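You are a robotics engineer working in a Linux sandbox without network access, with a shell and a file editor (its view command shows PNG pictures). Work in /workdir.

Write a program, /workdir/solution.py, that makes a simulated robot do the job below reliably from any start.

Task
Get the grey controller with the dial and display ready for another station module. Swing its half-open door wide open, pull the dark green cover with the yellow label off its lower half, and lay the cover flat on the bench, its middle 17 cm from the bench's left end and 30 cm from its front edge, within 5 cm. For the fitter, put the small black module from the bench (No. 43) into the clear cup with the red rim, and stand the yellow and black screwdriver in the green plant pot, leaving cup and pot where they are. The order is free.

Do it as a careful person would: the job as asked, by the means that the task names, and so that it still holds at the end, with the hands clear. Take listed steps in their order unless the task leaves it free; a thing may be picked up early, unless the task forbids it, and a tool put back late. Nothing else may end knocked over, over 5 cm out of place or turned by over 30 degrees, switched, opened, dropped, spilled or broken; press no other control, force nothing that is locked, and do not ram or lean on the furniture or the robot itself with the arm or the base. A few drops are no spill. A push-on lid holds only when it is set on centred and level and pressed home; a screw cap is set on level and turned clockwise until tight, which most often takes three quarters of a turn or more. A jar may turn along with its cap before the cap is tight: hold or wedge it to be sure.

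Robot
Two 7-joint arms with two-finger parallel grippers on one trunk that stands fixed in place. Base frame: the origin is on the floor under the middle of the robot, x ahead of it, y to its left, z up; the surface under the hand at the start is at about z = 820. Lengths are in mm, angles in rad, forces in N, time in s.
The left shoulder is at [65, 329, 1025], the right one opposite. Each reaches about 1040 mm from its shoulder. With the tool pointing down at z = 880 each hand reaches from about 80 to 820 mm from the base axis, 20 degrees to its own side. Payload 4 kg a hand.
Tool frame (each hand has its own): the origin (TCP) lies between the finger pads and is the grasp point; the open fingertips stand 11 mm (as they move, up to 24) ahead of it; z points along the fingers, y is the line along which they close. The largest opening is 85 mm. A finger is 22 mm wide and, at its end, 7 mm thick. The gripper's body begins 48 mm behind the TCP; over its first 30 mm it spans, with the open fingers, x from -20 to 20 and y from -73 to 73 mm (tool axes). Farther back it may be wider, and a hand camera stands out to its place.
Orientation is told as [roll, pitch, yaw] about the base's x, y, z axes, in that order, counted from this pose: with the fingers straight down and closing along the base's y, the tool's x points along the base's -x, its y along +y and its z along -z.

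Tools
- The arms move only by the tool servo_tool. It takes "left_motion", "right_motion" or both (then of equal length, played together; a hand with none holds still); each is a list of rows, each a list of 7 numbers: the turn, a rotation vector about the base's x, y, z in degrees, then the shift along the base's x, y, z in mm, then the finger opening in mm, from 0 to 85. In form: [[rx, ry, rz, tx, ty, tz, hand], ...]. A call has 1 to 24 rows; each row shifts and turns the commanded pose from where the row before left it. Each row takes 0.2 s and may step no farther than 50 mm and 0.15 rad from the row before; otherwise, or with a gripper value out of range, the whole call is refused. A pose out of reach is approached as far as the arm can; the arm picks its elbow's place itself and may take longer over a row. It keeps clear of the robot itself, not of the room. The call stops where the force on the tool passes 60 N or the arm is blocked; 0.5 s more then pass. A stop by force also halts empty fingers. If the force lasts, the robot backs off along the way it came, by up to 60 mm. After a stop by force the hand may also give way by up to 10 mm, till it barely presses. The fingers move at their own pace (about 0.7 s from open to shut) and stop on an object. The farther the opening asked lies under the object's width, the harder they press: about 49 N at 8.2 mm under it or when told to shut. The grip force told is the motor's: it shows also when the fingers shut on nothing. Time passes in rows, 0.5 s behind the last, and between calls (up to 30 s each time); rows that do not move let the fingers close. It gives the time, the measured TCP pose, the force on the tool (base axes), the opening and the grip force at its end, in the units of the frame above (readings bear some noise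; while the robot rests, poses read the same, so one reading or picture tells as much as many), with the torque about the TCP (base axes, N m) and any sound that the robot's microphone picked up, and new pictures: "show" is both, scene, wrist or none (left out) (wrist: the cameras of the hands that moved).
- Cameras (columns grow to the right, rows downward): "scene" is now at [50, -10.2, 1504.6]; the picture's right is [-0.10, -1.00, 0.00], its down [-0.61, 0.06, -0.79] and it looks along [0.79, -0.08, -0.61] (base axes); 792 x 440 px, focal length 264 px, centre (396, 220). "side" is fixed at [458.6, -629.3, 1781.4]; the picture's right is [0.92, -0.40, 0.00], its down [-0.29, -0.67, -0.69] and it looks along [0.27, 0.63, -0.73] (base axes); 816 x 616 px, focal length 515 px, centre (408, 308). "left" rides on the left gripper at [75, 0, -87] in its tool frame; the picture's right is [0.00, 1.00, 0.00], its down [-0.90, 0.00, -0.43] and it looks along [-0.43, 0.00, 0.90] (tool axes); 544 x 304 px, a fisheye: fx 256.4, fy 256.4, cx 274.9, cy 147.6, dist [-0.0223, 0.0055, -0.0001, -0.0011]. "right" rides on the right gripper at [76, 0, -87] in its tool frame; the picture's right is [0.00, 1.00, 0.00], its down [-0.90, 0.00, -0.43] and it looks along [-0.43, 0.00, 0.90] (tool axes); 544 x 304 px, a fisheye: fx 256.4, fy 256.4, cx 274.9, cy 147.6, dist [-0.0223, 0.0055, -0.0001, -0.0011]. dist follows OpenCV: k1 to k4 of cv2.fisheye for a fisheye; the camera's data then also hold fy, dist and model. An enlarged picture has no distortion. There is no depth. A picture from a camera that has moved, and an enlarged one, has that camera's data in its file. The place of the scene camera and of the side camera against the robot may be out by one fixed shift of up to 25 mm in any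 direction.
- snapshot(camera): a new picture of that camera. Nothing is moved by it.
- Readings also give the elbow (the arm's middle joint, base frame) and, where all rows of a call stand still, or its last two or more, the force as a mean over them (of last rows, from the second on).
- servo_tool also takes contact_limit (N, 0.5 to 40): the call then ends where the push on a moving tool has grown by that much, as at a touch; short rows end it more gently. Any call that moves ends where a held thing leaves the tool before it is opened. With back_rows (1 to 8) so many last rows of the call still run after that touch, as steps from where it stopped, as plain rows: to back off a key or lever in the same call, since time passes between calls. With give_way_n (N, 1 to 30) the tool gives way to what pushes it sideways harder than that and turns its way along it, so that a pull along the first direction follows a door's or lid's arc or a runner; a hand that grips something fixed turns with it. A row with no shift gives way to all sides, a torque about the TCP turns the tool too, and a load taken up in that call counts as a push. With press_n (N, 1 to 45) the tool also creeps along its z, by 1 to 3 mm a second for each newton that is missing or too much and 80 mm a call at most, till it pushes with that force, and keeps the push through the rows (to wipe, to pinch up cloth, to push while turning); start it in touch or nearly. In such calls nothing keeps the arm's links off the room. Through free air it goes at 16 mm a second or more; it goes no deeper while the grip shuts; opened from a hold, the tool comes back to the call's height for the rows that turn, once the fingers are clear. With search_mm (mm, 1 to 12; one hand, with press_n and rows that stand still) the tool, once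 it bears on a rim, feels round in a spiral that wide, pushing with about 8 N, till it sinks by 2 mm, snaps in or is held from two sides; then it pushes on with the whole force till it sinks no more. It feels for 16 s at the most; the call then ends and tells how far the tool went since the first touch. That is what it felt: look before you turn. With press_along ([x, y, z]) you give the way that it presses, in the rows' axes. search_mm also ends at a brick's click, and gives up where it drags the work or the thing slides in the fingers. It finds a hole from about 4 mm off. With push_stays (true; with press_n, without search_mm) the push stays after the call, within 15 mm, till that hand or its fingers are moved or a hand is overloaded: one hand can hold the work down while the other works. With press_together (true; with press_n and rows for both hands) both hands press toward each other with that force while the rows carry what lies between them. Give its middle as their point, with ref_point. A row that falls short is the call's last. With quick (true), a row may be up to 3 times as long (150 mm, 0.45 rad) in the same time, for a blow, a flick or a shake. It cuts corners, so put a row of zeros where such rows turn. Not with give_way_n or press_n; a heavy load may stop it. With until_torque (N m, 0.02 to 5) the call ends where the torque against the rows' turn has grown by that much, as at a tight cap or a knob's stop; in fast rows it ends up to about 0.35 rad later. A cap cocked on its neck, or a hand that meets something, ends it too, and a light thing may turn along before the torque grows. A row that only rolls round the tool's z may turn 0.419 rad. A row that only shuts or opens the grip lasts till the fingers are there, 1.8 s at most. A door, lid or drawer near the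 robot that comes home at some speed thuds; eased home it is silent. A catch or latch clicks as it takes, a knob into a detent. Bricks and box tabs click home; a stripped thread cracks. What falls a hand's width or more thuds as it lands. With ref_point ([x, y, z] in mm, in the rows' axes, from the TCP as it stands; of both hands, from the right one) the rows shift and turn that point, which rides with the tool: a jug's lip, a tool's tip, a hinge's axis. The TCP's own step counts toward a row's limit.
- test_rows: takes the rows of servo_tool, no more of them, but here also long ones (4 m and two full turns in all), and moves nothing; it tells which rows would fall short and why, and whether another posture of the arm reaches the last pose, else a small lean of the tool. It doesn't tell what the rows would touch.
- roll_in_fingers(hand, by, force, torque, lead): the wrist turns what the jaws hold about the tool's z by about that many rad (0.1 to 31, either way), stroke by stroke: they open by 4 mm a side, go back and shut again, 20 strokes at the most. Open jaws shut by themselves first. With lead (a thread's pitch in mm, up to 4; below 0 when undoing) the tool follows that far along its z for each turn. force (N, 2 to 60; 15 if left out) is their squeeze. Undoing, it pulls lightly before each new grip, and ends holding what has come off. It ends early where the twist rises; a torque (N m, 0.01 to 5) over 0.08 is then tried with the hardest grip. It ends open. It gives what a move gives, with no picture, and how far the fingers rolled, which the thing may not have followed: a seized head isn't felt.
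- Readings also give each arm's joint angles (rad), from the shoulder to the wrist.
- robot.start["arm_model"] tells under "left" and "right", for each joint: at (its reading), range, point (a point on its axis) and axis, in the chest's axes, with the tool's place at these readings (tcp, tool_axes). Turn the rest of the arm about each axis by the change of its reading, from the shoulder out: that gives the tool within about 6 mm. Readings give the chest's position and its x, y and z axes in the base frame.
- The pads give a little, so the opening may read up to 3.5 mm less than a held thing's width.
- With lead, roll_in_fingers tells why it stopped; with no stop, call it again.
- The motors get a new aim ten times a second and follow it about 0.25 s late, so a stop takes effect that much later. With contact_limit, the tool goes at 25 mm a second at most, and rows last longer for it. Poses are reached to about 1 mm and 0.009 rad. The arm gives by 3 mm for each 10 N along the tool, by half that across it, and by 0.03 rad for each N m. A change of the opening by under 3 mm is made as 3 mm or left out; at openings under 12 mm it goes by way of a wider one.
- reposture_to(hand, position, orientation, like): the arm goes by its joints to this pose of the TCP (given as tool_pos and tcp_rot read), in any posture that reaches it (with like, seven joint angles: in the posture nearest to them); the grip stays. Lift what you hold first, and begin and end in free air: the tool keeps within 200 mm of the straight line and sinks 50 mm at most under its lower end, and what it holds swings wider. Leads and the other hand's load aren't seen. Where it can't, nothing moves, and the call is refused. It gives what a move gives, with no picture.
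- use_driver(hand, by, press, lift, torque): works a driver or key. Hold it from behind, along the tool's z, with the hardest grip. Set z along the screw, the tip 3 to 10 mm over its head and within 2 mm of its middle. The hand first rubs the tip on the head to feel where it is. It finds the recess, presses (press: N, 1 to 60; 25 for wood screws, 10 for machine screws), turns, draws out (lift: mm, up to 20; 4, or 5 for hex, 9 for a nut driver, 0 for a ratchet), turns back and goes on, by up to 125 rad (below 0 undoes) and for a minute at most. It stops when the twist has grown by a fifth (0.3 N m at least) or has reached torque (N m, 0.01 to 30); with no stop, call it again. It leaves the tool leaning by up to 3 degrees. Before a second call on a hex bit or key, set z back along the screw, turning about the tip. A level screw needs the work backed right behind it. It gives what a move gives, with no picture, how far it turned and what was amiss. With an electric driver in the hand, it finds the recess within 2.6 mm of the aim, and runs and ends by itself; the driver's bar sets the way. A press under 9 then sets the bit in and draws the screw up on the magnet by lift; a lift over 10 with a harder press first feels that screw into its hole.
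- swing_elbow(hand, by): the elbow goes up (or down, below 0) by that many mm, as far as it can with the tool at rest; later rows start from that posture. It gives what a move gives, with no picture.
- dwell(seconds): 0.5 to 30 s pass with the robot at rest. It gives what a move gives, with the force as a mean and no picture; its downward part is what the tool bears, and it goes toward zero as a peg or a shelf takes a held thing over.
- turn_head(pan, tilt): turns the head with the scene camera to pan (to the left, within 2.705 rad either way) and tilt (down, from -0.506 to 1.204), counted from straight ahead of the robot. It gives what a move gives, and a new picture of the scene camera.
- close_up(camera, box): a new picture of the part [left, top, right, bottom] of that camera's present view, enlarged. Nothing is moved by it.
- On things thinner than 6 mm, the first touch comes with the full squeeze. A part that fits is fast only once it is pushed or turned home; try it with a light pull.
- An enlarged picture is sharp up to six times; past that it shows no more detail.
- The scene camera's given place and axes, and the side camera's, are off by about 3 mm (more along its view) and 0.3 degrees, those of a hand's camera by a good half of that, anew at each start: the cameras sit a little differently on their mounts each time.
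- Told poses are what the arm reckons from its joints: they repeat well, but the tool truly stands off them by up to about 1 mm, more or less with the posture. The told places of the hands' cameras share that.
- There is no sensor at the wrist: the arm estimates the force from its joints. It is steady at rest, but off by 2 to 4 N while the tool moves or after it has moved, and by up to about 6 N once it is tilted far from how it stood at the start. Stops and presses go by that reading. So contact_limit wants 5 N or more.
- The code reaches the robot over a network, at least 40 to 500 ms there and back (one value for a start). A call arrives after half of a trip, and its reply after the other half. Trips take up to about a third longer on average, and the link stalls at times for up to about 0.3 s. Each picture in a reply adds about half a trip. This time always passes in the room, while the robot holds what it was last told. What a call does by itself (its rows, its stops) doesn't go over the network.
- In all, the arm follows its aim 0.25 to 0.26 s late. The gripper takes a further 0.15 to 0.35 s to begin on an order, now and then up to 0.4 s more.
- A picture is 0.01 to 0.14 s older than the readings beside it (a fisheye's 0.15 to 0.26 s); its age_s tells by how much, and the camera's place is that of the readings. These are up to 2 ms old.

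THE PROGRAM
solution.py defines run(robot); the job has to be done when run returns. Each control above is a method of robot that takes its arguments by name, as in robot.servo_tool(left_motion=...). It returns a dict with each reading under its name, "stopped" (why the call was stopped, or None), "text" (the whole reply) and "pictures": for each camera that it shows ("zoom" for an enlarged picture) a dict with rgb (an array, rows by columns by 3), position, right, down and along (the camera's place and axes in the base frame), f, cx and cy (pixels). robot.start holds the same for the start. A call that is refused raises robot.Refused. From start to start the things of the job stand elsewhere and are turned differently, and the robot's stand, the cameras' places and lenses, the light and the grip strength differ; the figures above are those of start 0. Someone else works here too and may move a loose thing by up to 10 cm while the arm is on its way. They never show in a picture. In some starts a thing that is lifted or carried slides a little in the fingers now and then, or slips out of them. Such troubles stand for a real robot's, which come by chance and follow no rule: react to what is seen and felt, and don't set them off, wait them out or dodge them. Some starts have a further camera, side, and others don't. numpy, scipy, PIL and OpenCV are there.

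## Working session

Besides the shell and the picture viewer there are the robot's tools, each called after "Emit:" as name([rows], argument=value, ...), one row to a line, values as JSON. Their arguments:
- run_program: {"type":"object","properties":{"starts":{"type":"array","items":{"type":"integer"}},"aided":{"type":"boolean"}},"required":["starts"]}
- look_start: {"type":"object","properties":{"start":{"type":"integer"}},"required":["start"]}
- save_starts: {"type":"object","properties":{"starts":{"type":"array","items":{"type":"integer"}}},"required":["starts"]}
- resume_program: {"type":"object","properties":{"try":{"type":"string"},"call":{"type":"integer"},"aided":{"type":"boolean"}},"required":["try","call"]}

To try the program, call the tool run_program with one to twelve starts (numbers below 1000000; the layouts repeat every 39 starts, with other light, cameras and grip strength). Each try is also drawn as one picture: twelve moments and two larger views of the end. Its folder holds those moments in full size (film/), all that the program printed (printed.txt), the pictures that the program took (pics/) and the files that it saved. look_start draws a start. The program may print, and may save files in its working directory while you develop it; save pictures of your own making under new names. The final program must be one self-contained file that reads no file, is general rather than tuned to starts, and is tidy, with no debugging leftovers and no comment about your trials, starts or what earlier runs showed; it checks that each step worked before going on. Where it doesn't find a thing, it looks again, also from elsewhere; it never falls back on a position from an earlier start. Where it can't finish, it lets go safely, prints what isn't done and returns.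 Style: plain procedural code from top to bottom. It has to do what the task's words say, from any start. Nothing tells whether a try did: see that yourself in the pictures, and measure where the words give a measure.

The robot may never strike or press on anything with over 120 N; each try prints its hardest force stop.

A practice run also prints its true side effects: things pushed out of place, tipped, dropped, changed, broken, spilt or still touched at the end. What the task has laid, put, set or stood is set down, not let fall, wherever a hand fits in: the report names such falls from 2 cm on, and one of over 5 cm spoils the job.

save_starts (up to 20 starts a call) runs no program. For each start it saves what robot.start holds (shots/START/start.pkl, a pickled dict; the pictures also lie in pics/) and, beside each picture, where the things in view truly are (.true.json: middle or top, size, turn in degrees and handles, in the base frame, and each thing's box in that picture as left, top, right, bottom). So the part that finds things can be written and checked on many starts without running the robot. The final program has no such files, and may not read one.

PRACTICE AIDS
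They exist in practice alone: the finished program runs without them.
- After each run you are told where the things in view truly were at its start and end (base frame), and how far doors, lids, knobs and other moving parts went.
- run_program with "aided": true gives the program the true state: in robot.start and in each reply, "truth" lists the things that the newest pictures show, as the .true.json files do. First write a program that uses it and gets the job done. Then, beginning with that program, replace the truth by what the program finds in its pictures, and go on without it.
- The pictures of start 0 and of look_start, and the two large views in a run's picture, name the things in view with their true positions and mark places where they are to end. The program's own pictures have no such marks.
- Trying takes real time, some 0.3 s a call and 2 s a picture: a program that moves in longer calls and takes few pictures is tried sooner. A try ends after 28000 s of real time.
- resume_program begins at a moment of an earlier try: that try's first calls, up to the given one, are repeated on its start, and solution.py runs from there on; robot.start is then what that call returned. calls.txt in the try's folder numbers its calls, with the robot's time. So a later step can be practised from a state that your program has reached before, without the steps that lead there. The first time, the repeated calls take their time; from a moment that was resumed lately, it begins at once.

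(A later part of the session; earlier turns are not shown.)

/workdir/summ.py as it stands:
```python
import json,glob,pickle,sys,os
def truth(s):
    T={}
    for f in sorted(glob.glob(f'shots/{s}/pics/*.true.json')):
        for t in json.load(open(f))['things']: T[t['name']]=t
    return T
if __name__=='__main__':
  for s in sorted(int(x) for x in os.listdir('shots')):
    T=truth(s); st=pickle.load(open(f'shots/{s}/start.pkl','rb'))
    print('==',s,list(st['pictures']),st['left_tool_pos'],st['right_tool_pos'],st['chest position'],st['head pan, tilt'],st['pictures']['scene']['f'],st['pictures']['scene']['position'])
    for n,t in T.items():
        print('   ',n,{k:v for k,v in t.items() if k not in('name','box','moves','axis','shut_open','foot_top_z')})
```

```bash
cd /workdir; cat > summ2.py <<'E'
from summ import *
import numpy as np
for s in sorted(int(x) for x in os.listdir('shots')):
    T=truth(s); st=pickle.load(open(f'shots/{s}/start.pkl','rb'))
    p=np.array(T['controller door']['pivot'])[:2]
    g=lambda n:(np.array(T[n]['centre'][:2])).astype(int).tolist() if n in T else None
    goal=p+[590-976,20-60]
    r=lambda n:(np.array(T[n]['centre'][:2])-goal).astype(int).tolist() if n in T else None
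    print(s,'side' in st['pictures'],p.astype(int),T['controller door']['now'],T['terminal cover']['yaw'],T['bench top']['top'][2],'| mod',r('station module'),T['station module']['yaw'],'cup',g('catch cup'),r('catch cup'),'sd',g('flat screwdriver'),r('flat screwdriver'),T['flat screwdriver']['yaw'],'pot',g('plastic plant pot'),r('plastic plant pot'))
E
python3 summ2.py
```

```text
0 True [976  60] 80.0 -90.0 820.0 | mod [123, -45] -82.0 cup [663, -176] [73, -196] sd [437, -43] [-153, -63] 135.0 pot [546, -331] [-44, -351]
1 True [876 110] 80.0 -90.0 820.0 | mod [123, -45] -82.0 cup [596, 135] [106, 65] sd [306, -97] [-184, -167] 21.0 pot [430, -283] [-60, -353]
2 True [876 160] 80.0 -90.0 820.0 | mod [123, -45] -82.0 cup [489, -86] [-1, -206] sd [289, -230] [-201, -350] -90.0 pot [602, -465] [112, -585]
3 True [926 210] 80.0 -90.0 820.0 | mod [123, -45] -82.0 cup [659, 239] [119, 69] sd [482, 83] [-58, -87] 83.0 pot [529, -407] [-11, -577]
4 True [926 160] 80.0 -90.0 820.0 | mod [123, -45] -82.0 cup [706, -155] [166, -275] sd [332, 139] [-208, 19] 49.0 pot [612, -419] [72, -539]
5 True [876 160] 80.0 -90.0 820.0 | mod [123, -45] -82.0 cup [573, -13] [83, -133] sd [390, 160] [-100, 40] 107.0 pot [451, -339] [-39, -459]
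6 True [876 210] 80.0 -90.0 820.0 | mod [123, -45] -82.0 cup [655, -560] [165, -730] sd [295, 174] [-195, 4] 37.0 pot [463, -142] [-27, -312]
7 True [876 160] 80.0 -90.0 820.0 | mod [123, -45] -82.0 cup [533, -62] [43, -182] sd [334, 39] [-156, -81] -37.0 pot [483, -280] [-7, -400]
8 True [876 160] 80.0 -90.0 820.0 | mod [123, -45] -82.0 cup [529, -51] [39, -171] sd [309, 161] [-181, 41] 93.0 pot [484, -259] [-6, -379]
9 True [926 210] 80.0 -90.0 820.0 | mod [123, -45] -82.0 cup [632, -105] [92, -275] sd [402, 225] [-138, 55] 46.0 pot [499, -373] [-41, -543]
10 True [876 160] 80.0 -90.0 820.0 | mod [123, -45] -82.0 cup [670, -7] [180, -127] sd [246, 42] [-244, -78] 120.0 pot [471, -222] [-19, -342]
11 True [876 160] 80.0 -90.0 820.0 | mod [123, -45] -82.0 cup [503, -99] [13, -219] sd [344, 54] [-146, -66] 98.0 pot [603, -389] [113, -509]
12 True [876 160] 80.0 -90.0 820.0 | mod [123, -45] -82.0 cup [606, -131] [116, -251] sd [287, 51] [-203, -69] 11.0 pot [441, -154] [-49, -274]
13 True [926 210] 80.0 -90.0 820.0 | mod [123, -45] -82.0 cup [701, -63] [161, -233] sd [344, -64] [-196, -234] -47.0 pot [513, -172] [-27, -342]
14 True [926 210] 80.0 -90.0 820.0 | mod [123, -45] -82.0 cup [554, -68] [14, -238] sd [303, -222] [-237, -392] -115.0 pot [679, -379] [139, -549]
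15 True [876 110] 80.0 -90.0 820.0 | mod [123, -45] -82.0 cup [602, -161] [112, -231] sd [308, 47] [-182, -23] 4.0 pot [615, -505] [125, -575]
16 True [876 160] 80.0 -90.0 820.0 | mod [123, -45] -82.0 cup [658, -90] [168, -210] sd [266, -146] [-224, -266] 107.0 pot [456, -204] [-34, -324]
17 True [876 210] 80.0 -90.0 820.0 | mod [123, -45] -82.0 cup [655, -560] [165, -730] sd [281, 42] [-209, -128] 48.0 pot [464, -211] [-26, -381]
18 True [926 310] 80.0 -90.0 820.0 | mod [123, -45] -82.0 cup [705, -460] [165, -730] sd [352, 323] [-188, 53] -142.0 pot [562, -378] [22, -648]
19 True [876 160] 80.0 -90.0 820.0 | mod [123, -45] -82.0 cup [694, -43] [204, -163] sd [256, 167] [-234, 47] 127.0 pot [452, -254] [-38, -374]
20 True [876 160] 80.0 -90.0 820.0 | mod [123, -45] -82.0 cup [475, -53] [-15, -173] sd [299, -123] [-191, -243] 137.0 pot [657, -417] [167, -537]
21 True [876 110] 80.0 -90.0 820.0 | mod [123, -45] -82.0 cup [504, -203] [14, -273] sd [324, -302] [-166, -372] -87.0 pot [543, -432] [53, -502]Traceback (most recent call last):
  File "/workdir/summ2.py", line 9, in <module>
    print(s,'side' in st['pictures'],p.astype(int),T['controller door']['now'],T['terminal cover']['yaw'],T['bench top']['top'][2],'| mod',r('station module'),T['station module']['yaw'],'cup',g('catch cup'),r('catch cup'),'sd',g('flat screwdriver'),r('flat screwdriver'),T['flat screwdriver']['yaw'],'pot',g('plastic plant pot'),r('plastic plant pot'))
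                                                                                                          ~^^^^^^^^^^^^^
KeyError: 'bench top'
```

```bash
cd /workdir; sed -i "s/T\['bench top'\]\['top'\]\[2\]/T.get('bench top',{}).get('top')/" summ2.py; python3 summ2.py | tail -19; python3 - <<'E'
from PIL import Image
import numpy as np
ims=[np.array(Image.open(f'/workdir/shots/{s}/pics/000_scene.png')) for s in [1,3,6,9,18,22]]
print([i.shape for i in ims])
Image.fromarray(np.vstack([np.hstack(ims[i:i+2]) for i in (0,2,4)])).save('/workdir/pics/m1.png')
a=Image.open('/workdir/shots/0/pics/000_side.png').crop((350,80,710,330)).resize((1440,1000),Image.BICUBIC).save('/workdir/pics/m2.png')
E
```

```text
21 True [876 110] 80.0 -90.0 [565.0, -530.0, 820.0] | mod [123, -45] -82.0 cup [504, -203] [14, -273] sd [324, -302] [-166, -372] -87.0 pot [543, -432] [53, -502]
22 True [876 160] 80.0 -90.0 None | mod [123, -45] -82.0 cup [534, -128] [44, -248] sd [387, -129] [-103, -249] 69.0 pot [517, -384] [27, -504]
23 True [876 110] 80.0 -90.0 [565.0, -530.0, 820.0] | mod [123, -45] -82.0 cup [590, -148] [100, -218] sd [347, -159] [-143, -229] 113.0 pot [577, -461] [87, -531]
24 True [926 210] 80.0 -90.0 [615.0, -430.0, 820.0] | mod [123, -45] -82.0 cup [706, -40] [166, -210] sd [411, 39] [-129, -131] -76.0 pot [513, -437] [-27, -607]
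25 True [976 260] 80.0 -90.0 [665.0, -380.0, 820.0] | mod [123, -45] -82.0 cup [591, 22] [1, -198] sd [378, 90] [-212, -130] -127.0 pot [579, -351] [-11, -571]
26 True [876 160] 80.0 -90.0 [565.0, -480.0, 820.0] | mod [123, -45] -82.0 cup [564, -58] [74, -178] sd [336, -259] [-154, -379] -96.0 pot [568, -389] [78, -509]
27 True [926 210] 80.0 -90.0 [615.0, -430.0, 820.0] | mod [123, -45] -82.0 cup [744, -38] [204, -208] sd [412, -82] [-128, -252] 46.0 pot [577, -380] [37, -550]
28 True [876 160] 80.0 -90.0 [565.0, -480.0, 820.0] | mod [123, -45] -82.0 cup [645, -82] [155, -202] sd [389, 167] [-101, 47] 86.0 pot [472, -487] [-18, -607]
29 True [876 260] 80.0 -90.0 [565.0, -380.0, 820.0] | mod [123, -45] -82.0 cup [655, -510] [165, -730] sd [332, 241] [-158, 21] 87.0 pot [466, -384] [-24, -604]
30 True [876 210] 80.0 -90.0 [565.0, -430.0, 820.0] | mod [123, -45] -82.0 cup [655, -560] [165, -730] sd [229, 210] [-261, 40] 97.0 pot [450, -122] [-40, -292]
31 True [926 210] 80.0 -90.0 [615.0, -430.0, 820.0] | mod [123, -45] -82.0 cup [743, -11] [203, -181] sd [307, -225] [-233, -395] 112.0 pot [534, -65] [-6, -235]
32 True [926 160] 80.0 -90.0 [615.0, -480.0, 820.0] | mod [123, -45] -82.0 cup [541, -184] [1, -304] sd [290, 87] [-250, -33] -70.0 pot [716, -387] [176, -507]
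33 True [876 110] 80.0 -90.0 [565.0, -530.0, 820.0] | mod [123, -45] -82.0 cup [601, -76] [111, -146] sd [287, 108] [-203, 38] 99.0 pot [430, -246] [-60, -316]
34 True [876 160] 80.0 -90.0 [565.0, -480.0, 820.0] | mod [123, -45] -82.0 cup [637, -147] [147, -267] sd [349, 12] [-141, -108] -144.0 pot [469, -414] [-21, -534]
35 True [976 160] 80.0 -90.0 [665.0, -480.0, 820.0] | mod [123, -45] -82.0 cup [584, -94] [-6, -214] sd [389, 165] [-201, 45] 2.0 pot [578, -276] [-12, -396]
36 True [876 210] 80.0 -90.0 [565.0, -430.0, 820.0] | mod [123, -45] -82.0 cup [655, -560] [165, -730] sd [343, 120] [-147, -50] 10.0 pot [539, -321] [49, -491]
37 True [926 210] 80.0 -90.0 [615.0, -430.0, 820.0] | mod [123, -45] -82.0 cup [551, -60] [11, -230] sd [321, -56] [-219, -226] -87.0 pot [560, -437] [20, -607]
38 True [876 210] 80.0 -90.0 [565.0, -430.0, 820.0] | mod [123, -45] -82.0 cup [655, -560] [165, -730] sd [318, -104] [-172, -274] 76.0 pot [497, -145] [7, -315]
39 True [976  60] 80.0 -90.0 [665.0, -580.0, 820.0] | mod [123, -45] -82.0 cup [663, -176] [73, -196] sd [437, -43] [-153, -63] 135.0 pot [546, -331] [-44, -351]
[(440, 792, 3), (440, 792, 3), (440, 792, 3), (440, 792, 3), (440, 792, 3), (440, 792, 3)]
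```

View /workdir/pics/m1.png

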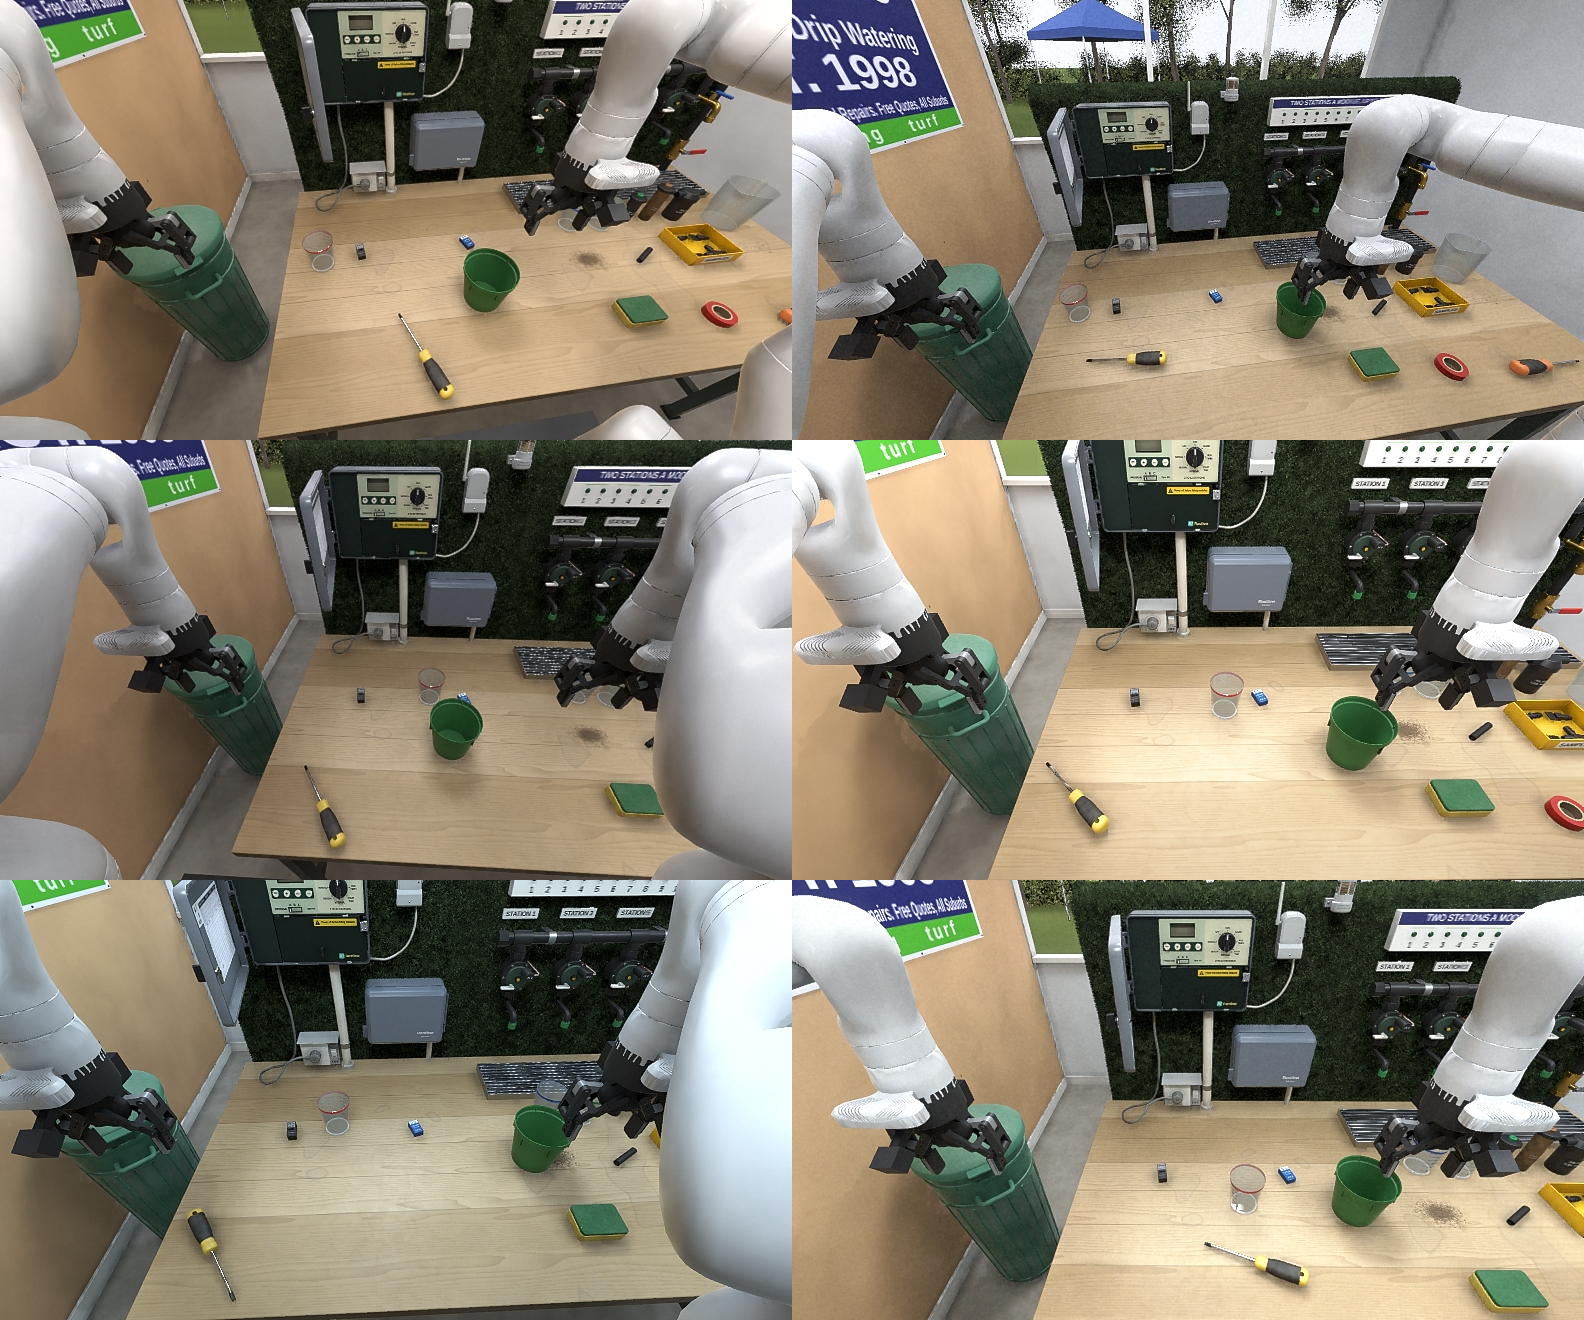

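View /workdir/pics/m2.png

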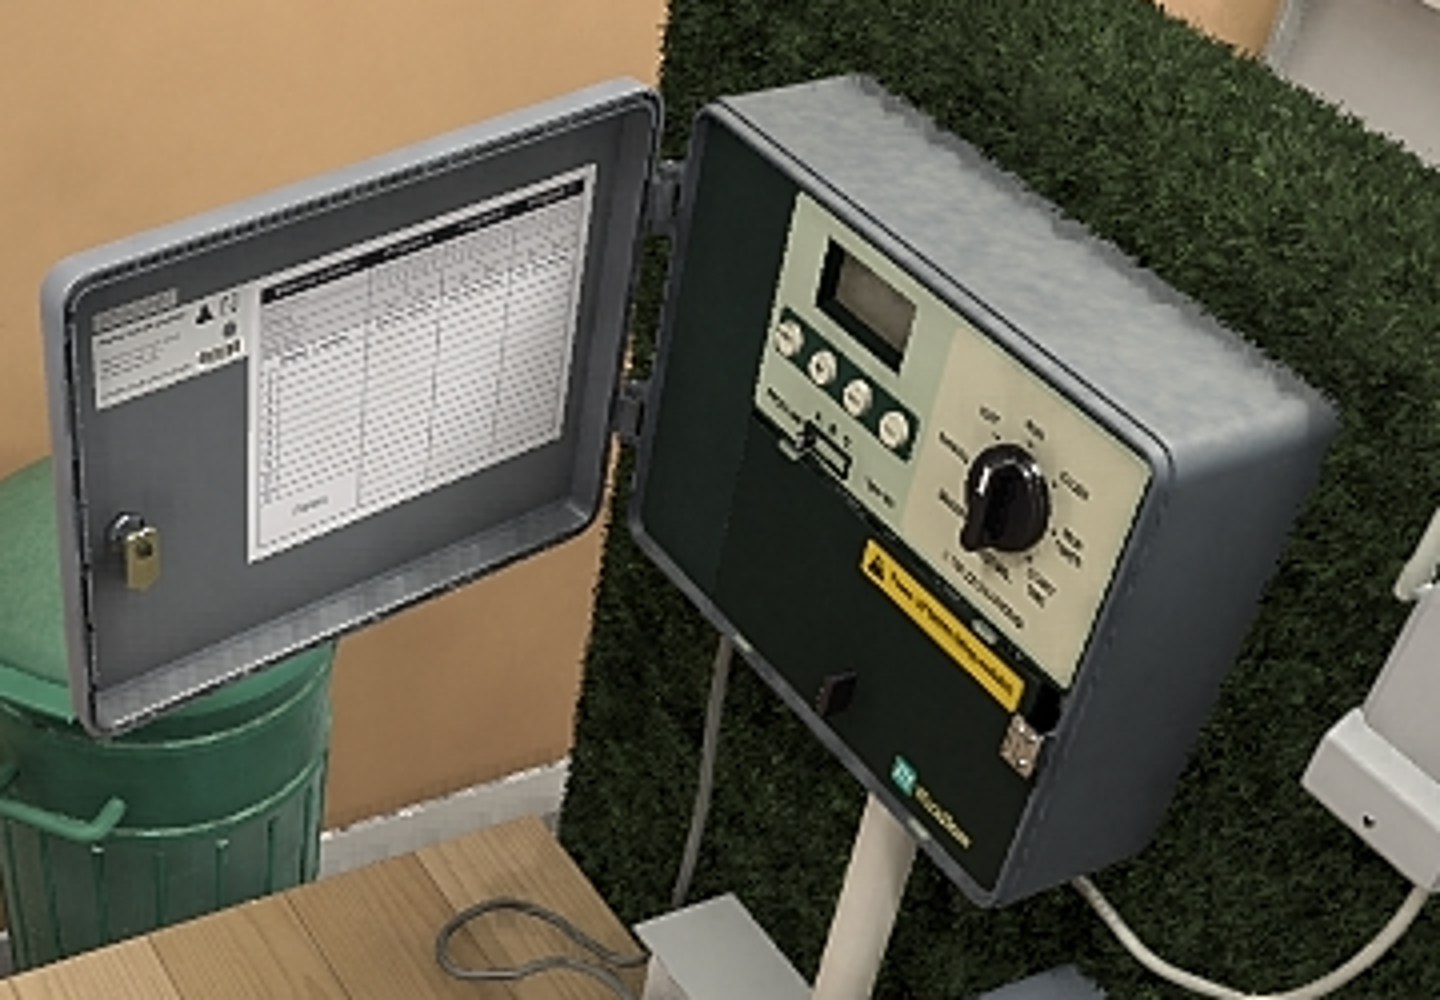

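```bash
cd /workdir; cat > summ.py <<'E'
import json,glob,pickle,sys,os
import numpy as np
def things(s):
    L={}
    for f in sorted(glob.glob(f'/workdir/shots/{s}/pics/*.true.json')):
        for t in json.load(open(f))['things']: L[(t['name'],tuple(t.get('centre',t.get('top'))))]=t
    return list(L.values())
def truth(s):
    L=things(s); T={}
    p=[t for t in L if t['name']=='controller door'][0]['pivot']
    goal=np.array(p[:2])+[590-976,20-60]
    for t in L:
        if t['name']=='catch cup' and (t['centre'][1]-goal[1])<-700: continue
        T[t['name']]=t
    T['goal']=goal
    return T
if __name__=='__main__':
    allt={}
    for s in range(39):
        T=truth(s); goal=T['goal']
        for t in things(s):
            c=np.array(t.get('centre',t.get('top')))
            allt.setdefault((t['name'],tuple((c-[*goal,0]).astype(int).tolist())),[]).append(t)
        g=lambda n:(np.array(T[n]['centre'][:2])).astype(int).tolist() if n in T else None
        r=lambda n:(np.array(T[n]['centre'][:2])-goal).astype(int).tolist() if n in T else None
        print(s,goal.astype(int),'cup',g('catch cup'),r('catch cup'),'sd',g('flat screwdriver'),T['flat screwdriver']['yaw'],'pot',g('plastic plant pot'))
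    for k,v in allt.items():
        if len(v)>1 or k[0] not in('catch cup','flat screwdriver','plastic plant pot'): print(k,len(v),v[0].get('size'))
E
python3 summ.py
```

```text
0 [590  20] cup [663, -176] [73, -196] sd [437, -43] 135.0 pot [546, -331]
1 [490  70] cup [596, 135] [106, 65] sd [306, -97] 21.0 pot [430, -283]
2 [490 120] cup [489, -86] [-1, -206] sd [289, -230] -90.0 pot [602, -465]
3 [540 170] cup [659, 239] [119, 69] sd [482, 83] 83.0 pot [529, -407]
4 [540 120] cup [706, -155] [166, -275] sd [332, 139] 49.0 pot [612, -419]
5 [490 120] cup [573, -13] [83, -133] sd [390, 160] 107.0 pot [451, -339]
6 [490 170] cup [628, -92] [138, -262] sd [295, 174] 37.0 pot [463, -142]
7 [490 120] cup [533, -62] [43, -182] sd [334, 39] -37.0 pot [483, -280]
8 [490 120] cup [529, -51] [39, -171] sd [309, 161] 93.0 pot [484, -259]
9 [540 170] cup [632, -105] [92, -275] sd [402, 225] 46.0 pot [499, -373]
10 [490 120] cup [670, -7] [180, -127] sd [246, 42] 120.0 pot [471, -222]
11 [490 120] cup [503, -99] [13, -219] sd [344, 54] 98.0 pot [603, -389]
12 [490 120] cup [606, -131] [116, -251] sd [287, 51] 11.0 pot [441, -154]
13 [540 170] cup [701, -63] [161, -233] sd [344, -64] -47.0 pot [513, -172]
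14 [540 170] cup [554, -68] [14, -238] sd [303, -222] -115.0 pot [679, -379]
15 [490  70] cup [602, -161] [112, -231] sd [308, 47] 4.0 pot [615, -505]
16 [490 120] cup [658, -90] [168, -210] sd [266, -146] 107.0 pot [456, -204]
17 [490 170] cup [685, 7] [195, -163] sd [281, 42] 48.0 pot [464, -211]
18 [540 270] cup [687, 110] [147, -160] sd [352, 323] -142.0 pot [562, -378]
19 [490 120] cup [694, -43] [204, -163] sd [256, 167] 127.0 pot [452, -254]
20 [490 120] cup [475, -53] [-15, -173] sd [299, -123] 137.0 pot [657, -417]
21 [490  70] cup [504, -203] [14, -273] sd [324, -302] -87.0 pot [543, -432]
22 [490 120] cup [534, -128] [44, -248] sd [387, -129] 69.0 pot [517, -384]
23 [490  70] cup [590, -148] [100, -218] sd [347, -159] 113.0 pot [577, -461]
24 [540 170] cup [706, -40] [166, -210] sd [411, 39] -76.0 pot [513, -437]
25 [590 220] cup [591, 22] [1, -198] sd [378, 90] -127.0 pot [579, -351]
26 [490 120] cup [564, -58] [74, -178] sd [336, -259] -96.0 pot [568, -389]
27 [540 170] cup [744, -38] [204, -208] sd [412, -82] 46.0 pot [577, -380]
28 [490 120] cup [645, -82] [155, -202] sd [389, 167] 86.0 pot [472, -487]
29 [490 220] cup [521, -1] [31, -221] sd [332, 241] 87.0 pot [466, -384]
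30 [490 170] cup [631, -108] [141, -278] sd [229, 210] 97.0 pot [450, -122]
31 [540 170] cup [743, -11] [203, -181] sd [307, -225] 112.0 pot [534, -65]
32 [540 120] cup [541, -184] [1, -304] sd [290, 87] -70.0 pot [716, -387]
33 [490  70] cup [601, -76] [111, -146] sd [287, 108] 99.0 pot [430, -246]
34 [490 120] cup [637, -147] [147, -267] sd [349, 12] -144.0 pot [469, -414]
35 [590 120] cup [584, -94] [-6, -214] sd [389, 165] 2.0 pot [578, -276]
36 [490 170] cup [637, 49] [147, -121] sd [343, 120] 10.0 pot [539, -321]
37 [540 170] cup [551, -60] [11, -230] sd [321, -56] -87.0 pot [560, -437]
38 [490 170] cup [583, 3] [93, -167] sd [318, -104] 76.0 pot [497, -145]
('controller door', (235, 29, 1277)) 39 None
('terminal cover', (384, -150, 1224)) 39 [212.0, 105.0, 18.0]
('bench top', (75, -600, 820)) 38 [1480.0, 250.0]
('station module', (123, -45, 837)) 39 [22.0, 44.0, 36.0]
('door latch', (113, 14, 1258)) 38 None
('block battery', (126, -369, 828)) 35 [26.0, 48.0, 17.0]
('sponge', (-160, -720, 836)) 38 None
('catch cup', (165, -730, 868)) 7 [80.0, 78.0, 95.0]
('insulating tape', (-190, -920, 829)) 1 [62.0, 62.0, 19.0]
('pipe offcut', (10, -880, 828)) 1 [75.0, 16.0, 16.0]
```

```bash
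cd /workdir; mkdir -p dev; cat > dev/base.py <<'E'
import numpy as np, cv2, pickle
from scipy.spatial.transform import Rotation as Rot
DOWN=np.diag([-1.,1.,-1.])
def pose(r,h):
    return np.array(r[h+'_tool_pos'],float), Rot.from_euler('xyz',r[h+'_tcp_rot']).as_matrix()@DOWN
def rpy(R): return Rot.from_matrix(R@DOWN).as_euler('xyz').tolist()
def ori(roll=0,pitch=0,yaw=0): return Rot.from_euler('xyz',[roll,pitch,yaw],degrees=True).as_matrix()@DOWN
S={}
def move(robot,h,p=None,R=None,w=None,step=40,turn=7.5,**kw):
    r=S['r']; p0,R0=pose(r,h)
    p=p0 if p is None else np.array(p,float); R=R0 if R is None else R
    if w is not None: S[h]=w
    rv=Rot.from_matrix(R@R0.T).as_rotvec(degrees=True); d=p-p0
    n=int(max(1,np.ceil(np.linalg.norm(d)/step),np.ceil(np.linalg.norm(rv)/turn)))
    rows=[[*(rv/n),*(d/n),S.get(h,85)]]*n
    for i in range(0,n,24):
        r=robot.servo_tool(**{h+'_motion':rows[i:i+24]},**kw); S['r']=r
        if r['stopped']: print('STOP',r['stopped']); break
    q,Q=pose(r,h)
    print(h,'->',p.round(),'err',(q-p).round(1),round(np.degrees(Rot.from_matrix(Q@R.T).magnitude()),2),'w',r[h+'_width'],'F',r[h+'_ft_force'],'j',r[h+'_joint angles'],'elb',r[h+'_elbow'],'t',r['time_s'])
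    return r
def proj(c,P):
    d=np.array(P,float)-c['position']; x,y,z=d@c['right'],d@c['down'],d@c['along']
    if c.get('model')=='fisheye':
        r=np.hypot(x,y); t=np.arctan2(r,z); k=c['dist']; td=t*(1+k[0]*t**2+k[1]*t**4+k[2]*t**6+k[3]*t**8)
        return np.stack([c['cx']+c['f']*td*x/r,c['cy']+c['f']*td*y/r],-1)
    return np.stack([c['cx']+c['f']*x/z,c['cy']+c['f']*y/z],-1)
def zoom(robot,cam,c,P,hw,hh,name):
    u,v=proj(c,P); H,W=c['rgb'].shape[:2]
    box=[int(max(0,u-hw)),int(max(0,v-hh)),int(min(W,u+hw)),int(min(H,v+hh))]
    r=robot.close_up(camera=cam,box=box); z=r['pictures']['zoom']
    print(name,box,z['rgb'].shape,{k:v for k,v in z.items() if k!='rgb'})
    return z
E
cat dev/base.py > solution.py; cat >> solution.py <<'E'
def run(robot):
    S['r']=robot.start
    r=robot.turn_head(pan=-0.1,tilt=0.6); c=r['pictures']['scene']; print(r['text'])
    zoom(robot,'scene',c,[974,-100,1280],66,50,'ctrl')
    zoom(robot,'scene',c,[690,-100,850],50,30,'mod')
    zoom(robot,'scene',c,[550,-150,820],200,110,'bench')
    move(robot,'left',[680,-25,960],w=22)
    r=robot.snapshot(camera='left'); h=r['pictures']['left']
    zoom(robot,'left',h,[713,-25,837],50,40,'mod')
    zoom(robot,'left',h,[700,-25,837],270,150,'all')
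    c=robot.snapshot(camera='scene')['pictures']['scene']
    zoom(robot,'scene',c,[680,-25,1000],60,50,'grip')
    c=robot.snapshot(camera='side')['pictures']['side']
    zoom(robot,'side',c,[713,-25,837],40,30,'mod')
    zoom(robot,'side',c,[971,-128,1220],70,70,'cover')
    move(robot,'left',[374,335,1129])
    print(robot.test_rows(right_motion=[[0,-90,0,400,200,70,85]])['text'])
    move(robot,'right',[620,-300,1150],ori(0,-50,0))
    move(robot,'right',[850,-128,1200],ori(0,-90,0),w=40)
    r=robot.snapshot(camera='right'); h=r['pictures']['right']
    zoom(robot,'right',h,[971,-128,1220],140,90,'cover')
    robot.snapshot(camera='side')
E
```

```text
(no output)
```

Emit:
run_program(starts=[0], aided=true)

```text
start 0: the program ran to its end; ended at 15 s after 20 calls; force stops 0; side effects: none; picture: runs/003_start0/film.png
truly, at the start (base frame, mm): controller door middle [825.0, 49.0, 1277.0], turned to 80.0 degrees (shut 0.0, open 165.0); terminal cover middle [974.0, -130.0, 1224.0], turned -90.0 degrees; bench top top [665.0, -580.0, 820.0], turned -90.0 degrees; station module middle [713.0, -25.0, 837.0], turned -82.0 degrees; catch cup middle [663.0, -176.0, 868.0], turned -84.0 degrees; flat screwdriver middle [437.0, -43.0, 835.0], turned 135.0 degrees; plastic plant pot middle [546.0, -331.0, 880.0], turned -71.0 degrees
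truly, at the end (base frame, mm): controller door middle [825.0, 49.0, 1277.0], turned to 80.0 degrees (shut 0.0, open 165.0); terminal cover middle [974.0, -130.0, 1224.0], turned -90.0 degrees; bench top top [665.0, -580.0, 820.0], turned -90.0 degrees; station module middle [713.0, -25.0, 837.0], turned -82.0 degrees; catch cup middle [663.0, -176.0, 868.0], turned -84.0 degrees; flat screwdriver middle [437.0, -43.0, 835.0], turned 135.0 degrees; plastic plant pot middle [546.0, -331.0, 880.0], turned -71.0 degrees; red conduit cap middle [1005.0, -209.0, 1177.0], turned -90.0 degrees; controller start button middle [978.0, -114.0, 1324.0], slid to -0.0 (shut 0.0, open 2.0); next button middle [978.0, -90.0, 1324.0], slid to -0.0 (shut 0.0, open 2.0); plus button middle [978.0, -65.0, 1324.0], slid to -0.0 (shut 0.0, open 2.0); controller dial middle [974.0, -180.0, 1334.0], turned to 0.0 degrees (shut 0.0, open 315.0); minus button middle [978.0, -41.0, 1324.0], slid to -0.0 (shut 0.0, open 2.0); door latch middle [703.0, 34.0, 1258.0], turned to 0.0 degrees (shut 90.0, open 0.0); sensor cord middle [1031.0, -313.0, 1197.0]; drip timer door middle [979.0, -336.0, 1007.0], turned to 0.0 degrees (shut 0.0, open 115.0)
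truly, parts that move: controller door turns from 0 (shut) to 165 (open) degrees: 80 at the start, 80 to 80 on the way, 80 at the end; door latch turns from 90 (shut) to 0 (open) degrees: 0 at the start, 0 to 0 on the way, 0 at the end; drip timer door turns from 0 (shut) to 115 (open) degrees: 0 at the start, 0 to 0 on the way, 0 at the end; controller dial turns from 0 (shut) to 315 (open) degrees: 0 at the start, 0 to 0 on the way, 0 at the end; controller start button slides from 0 (shut) to 2 (open) mm: -0 at the start, -0 to -0 on the way, -0 at the end; program slider slides from 0 (shut) to 20 (open) mm: 0 at the start, 0 to 0 on the way, 0 at the end; next button slides from 0 (shut) to 2 (open) mm: -0 at the start, -0 to -0 on the way, -0 at the end; plus button slides from 0 (shut) to 2 (open) mm: -0 at the start, -0 to -0 on the way, -0 at the end
992, -0.9951,  0.    ]), 'down': array([-0.5643,  0.0563, -0.8236]), 'along': array([ 0.8196, -0.0817, -0.5671]), 'f': 521.9, 'cx': 340.6, 'cy': 41.8, 'age_s': 0.027}
left -> [680. -25. 960.] err [-95.2 115.3  54.8] 0.44 w 22.0 F [-1.4, -0.1, 1.8] j [3.063, -1.056, 1.573, 1.016, 1.122, 1.829, 2.138] elb [422.9, 347.1, 1237.9] t 4.8
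mod [139, 158, 239, 238] (544, 544, 3) {'position': array([ 510. ,   89.4, 1101.6]), 'right': array([-0.0057,  1.    , -0.0015]), 'down': array([0.9028, 0.0057, 0.4301]), 'along': array([ 0.4301,  0.0011, -0.9028]), 'f': 1131.0, 'cx': 703.6, 'cy': 14.7, 'age_s': 0.154}
all [0, 40, 457, 304] (544, 544, 3) {'position': array([ 509.9,   89.5, 1101.8]), 'right': array([-0.0052,  1.    , -0.0012]), 'down': array([0.9026, 0.0052, 0.4305]), 'along': array([ 0.4305,  0.0011, -0.9026]), 'f': 126.8, 'cx': 271.8, 'cy': 271.8, 'age_s': 0.179}
grip [320, 191, 440, 291] (440, 792, 3) {'position': array([  52.4,  -10.8, 1510.1]), 'right': array([-0.0992, -0.9951,  0.    ]), 'down': array([-0.5643,  0.0563, -0.8236]), 'along': array([ 0.8196, -0.0817, -0.5671]), 'f': 1159.9, 'cx': 466.4, 'cy': 127.6, 'age_s': 0.013}
mod [364, 356, 444, 416] (616, 816, 3) {'position': array([ 458.6, -629.3, 1781.4]), 'right': array([ 0.9175, -0.3977,  0.    ]), 'down': array([-0.2886, -0.666 , -0.6879]), 'along': array([ 0.2735,  0.6311, -0.7258]), 'f': 5251.1, 'cx': 448.8, 'cy': -487.6, 'age_s': 0.032}
cover [499, 181, 639, 321] (616, 816, 3) {'position': array([ 458.6, -629.3, 1781.4]), 'right': array([ 0.9175, -0.3977,  0.    ]), 'down': array([-0.2886, -0.666 , -0.6879]), 'along': array([ 0.2735,  0.6311, -0.7258]), 'f': 2265.2, 'cx': -300.4, 'cy': 558.8, 'age_s': 0.022}
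left -> [ 374.  335. 1129.] err [-0.8 -0.2 -0.8] 0.31 w 22.0 F [0.7, 0.0, 2.2] j [1.984, -0.684, 1.079, 1.627, 0.616, 1.82, 2.297] elb [173.0, 566.0, 1353.9] t 8.8
every row is in reach
right -> [ 620. -300. 1150.] err [ 0.   0.2 -0.1] 0.12 w 85.1 F [1.1, 0.0, 2.7] j [1.936, -0.354, 1.511, 1.847, 1.044, 0.648, 2.217] elb [120.9, -457.1, 1422.1] t 10.9
right -> [ 850. -128. 1200.] err [ 0.8 -0.9  1.1] 0.06 w 40.5 F [3.8, 0.9, 2.1] j [2.988, -0.82, 2.197, 1.491, 2.548, 0.958, 1.1] elb [362.9, -360.8, 1315.0] t 14.2
cover [137, 52, 417, 232] (544, 544, 3) {'position': array([ 763.7, -130.4, 1126.8]), 'right': array([ 0.0015,  1.    , -0.0014]), 'down': array([-0.4276,  0.0018,  0.904 ]), 'along': array([ 9.040e-01, -7.000e-04,  4.276e-01]), 'f': 418.1, 'cx': 266.7, 'cy': 283.9, 'age_s': 0.203}
```

```bash
cd /workdir; cat runs/003_start0/printed.txt | cut -c1-330 | head -30; cat runs/003_start0/calls.txt | cut -c1-300; ls runs/003_start0 runs/003_start0/pics
```

```text
time_s: 1.2
left_tool_pos: [373.8, 335.0, 1129.5]
left_tcp_rot: [0.0, -0.002, 0.0]
left_ft_force: [0.0, -0.1, 0.1]
left_ft_torque: [0.02, 0.0, 0.0]
left_width: 85.1
left_finger_force: 0.0
left_joint angles: [1.74, -0.393, 1.272, 1.621, 0.375, 1.635, 2.677]
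left_elbow: [96.1, 482.1, 1416.0]
right_tool_pos: [373.8, -335.7, 1129.2]
right_tcp_rot: [0.001, 0.0, -0.001]
right_ft_force: [-0.3, 0.2, 0.1]
right_ft_torque: [-0.03, -0.04, 0.0]
right_width: 85.1
right_finger_force: 0.0
right_joint angles: [1.819, -0.483, 1.225, 1.62, 0.454, 1.684, 2.56]
right_elbow: [116.0, -512.1, 1400.0]
chest position: [-0.0, -0.3, 1024.8]
chest axes: [[1.0, 0.0, 0.0], [0.0, 1.0, 0.0], [0.0, 0.0, 1.0]]
head pan, tilt: [-0.099, 0.604]
ctrl [329, 70, 461, 170] (440, 792, 3) {'position': array([  52.4,  -10.8, 1510.1]), 'right': array([-0.0992, -0.9951,  0.    ]), 'down': array([-0.5643,  0.0563, -0.8236]), 'along': array([ 0.8196, -0.0817, -0.5671]), 'f': 1159.9, 'cx': 400.4, 'cy': 660.0, 'age_s': 0.042}
mod [353, 242, 453, 302] (440, 792, 3) {'position': array([  52.4,  -10.8, 1510.1]), 'right': array([-0.0992, -0.9951,  0.    ]), 'down': array([-0.5643,  0.0563, -0.8236]), 'along': array([ 0.8196, -0.0817, -0.5671]), 'f': 1933.1, 'cx': 344.7, 'cy': -161.3, 'age_s': 0.013}
bench [224, 200, 624, 420] (440, 792, 3) {'position': array([  52.4,  -10.8, 1510.1]), 'right': array([-0.0992, -0.9951,  0.    ]), 'down': array([-0.5643,  0.0563, -0.8236]), 'along': array([ 0.8196, -0.0817, -0.5671]), 'f': 521.9, 'cx': 340.6, 'cy': 41.8, 'age_s': 0.027}
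left -> [680. -25. 960.] err [-95.2 115.3  54.8] 0.44 w 22.0 F [-1.4, -0.1, 1.8] j [3.063, -1.056, 1.573, 1.016, 1.122, 1.829, 2.138] elb [422.9, 347.1, 1237.9] t 4.8
mod [139, 158, 239, 238] (544, 544, 3) {'position': array([ 510. ,   89.4, 1101.6]), 'right': array([-0.0057,  1.    , -0.0015]), 'down': array([0.9028, 0.0057, 0.4301]), 'along': array([ 0.4301,  0.0011, -0.9028]), 'f': 1131.0, 'cx': 703.6, 'cy': 14.7, 'age_s': 0.154}
all [0, 40, 457, 304] (544, 544, 3) {'position': array([ 509.9,   89.5, 1101.8]), 'right': array([-0.0052,  1.    , -0.0012]), 'down': array([0.9026, 0.0052, 0.4305]), 'along': array([ 0.4305,  0.0011, -0.9026]), 'f': 126.8, 'cx': 271.8, 'cy': 271.8, 'age_s': 0.179}
grip [320, 191, 440, 291] (440, 792, 3) {'position': array([  52.4,  -10.8, 1510.1]), 'right': array([-0.0992, -0.9951,  0.    ]), 'down': array([-0.5643,  0.0563, -0.8236]), 'along': array([ 0.8196, -0.0817, -0.5671]), 'f': 1159.9, 'cx': 466.4, 'cy': 127.6, 'age_s': 0.013}
mod [364, 356, 444, 416] (616, 816, 3) {'position': array([ 458.6, -629.3, 1781.4]), 'right': array([ 0.9175, -0.3977,  0.    ]), 'down': array([-0.2886, -0.666 , -0.6879]), 'along': array([ 0.2735,  0.6311, -0.7258]), 'f': 5251.1, 'cx': 448.8, 'cy': -487.6, 'age_s': 0.032}
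cover [499, 181, 639, 321] (616, 816, 3) {'position': array([ 458.6, -629.3, 1781.4]), 'right': array([ 0.9175, -0.3977,  0.    ]), 'down': array([-0.2886, -0.666 , -0.6879]), 'along': array([ 0.2735,  0.6311, -0.7258]), 'f': 2265.2, 'cx': -300.4, 'cy': 558.8, 'age_s': 0.022}
left -> [ 374.  335. 1129.] err [-0.8 -0.2 -0.8] 0.31 w 22.0 F [0.7, 0.0, 2.2] j [1.984, -0.684, 1.079, 1.627, 0.616, 1.82, 2.297] elb [173.0, 566.0, 1353.9] t 8.8
1 1.2 s turn_head
2 1.3 s close_up
3 1.5 s close_up
4 1.7 s close_up
5 4.8 s servo_tool
6 4.9 s snapshot
7 5.1 s close_up
8 5.4 s close_up
9 5.6 s snapshot
10 5.8 s close_up
11 5.9 s snapshot
12 6.1 s close_up
13 6.3 s close_up
14 8.8 s servo_tool
15 8.9 s test_rows
16 10.9 s servo_tool
17 14.2 s servo_tool
18 14.3 s snapshot
19 14.4 s close_up
20 14.6 s snapshot
runs/003_start0:
calls.txt
film
film.png
pics
printed.txt
solution.py

runs/003_start0/pics:
000_left.json
000_left.png
000_right.json
000_right.png
000_scene.json
000_scene.png
000_side.json
000_side.png
001_scene.json
001_scene.png
002_zoom.json
002_zoom.png
003_zoom.json
003_zoom.png
004_zoom.json
004_zoom.png
006_left.json
006_left.png
007_zoom.json
007_zoom.png
008_zoom.json
008_zoom.png
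009_scene.json
009_scene.png
010_zoom.json
010_zoom.png
011_side.json
011_side.png
012_zoom.json
012_zoom.png
013_zoom.json
013_zoom.png
019_right.json
019_right.png
020_zoom.json
020_zoom.png
021_side.json
021_side.png
```

```bash
cd /workdir; cat > mont.py <<'E'
import sys
from PIL import Image
out,cols=sys.argv[1],int(sys.argv[2]); ims=[Image.open(f).convert('RGB') for f in sys.argv[3:]]
rows=[ims[i:i+cols] for i in range(0,len(ims),cols)]
W=max(sum(i.width for i in r) for r in rows); H=sum(max(i.height for i in r) for r in rows)
M=Image.new('RGB',(W,H)); y=0
for r in rows:
    x=0
    for i in r: M.paste(i,(x,y)); x+=i.width
    y+=max(i.height for i in r)
if W>1700: M=M.resize((1700,int(H*1700/W)),Image.LANCZOS)
M.save('/workdir/pics/'+out+'.png')
E
cd runs/003_start0/pics; python3 /workdir/mont.py m1 2 002_zoom.png 003_zoom.png 004_zoom.png 009_scene.png; python3 /workdir/mont.py m2 2 012_zoom.png 013_zoom.png 019_right.png 020_zoom.png
```

```text
(no output)
```

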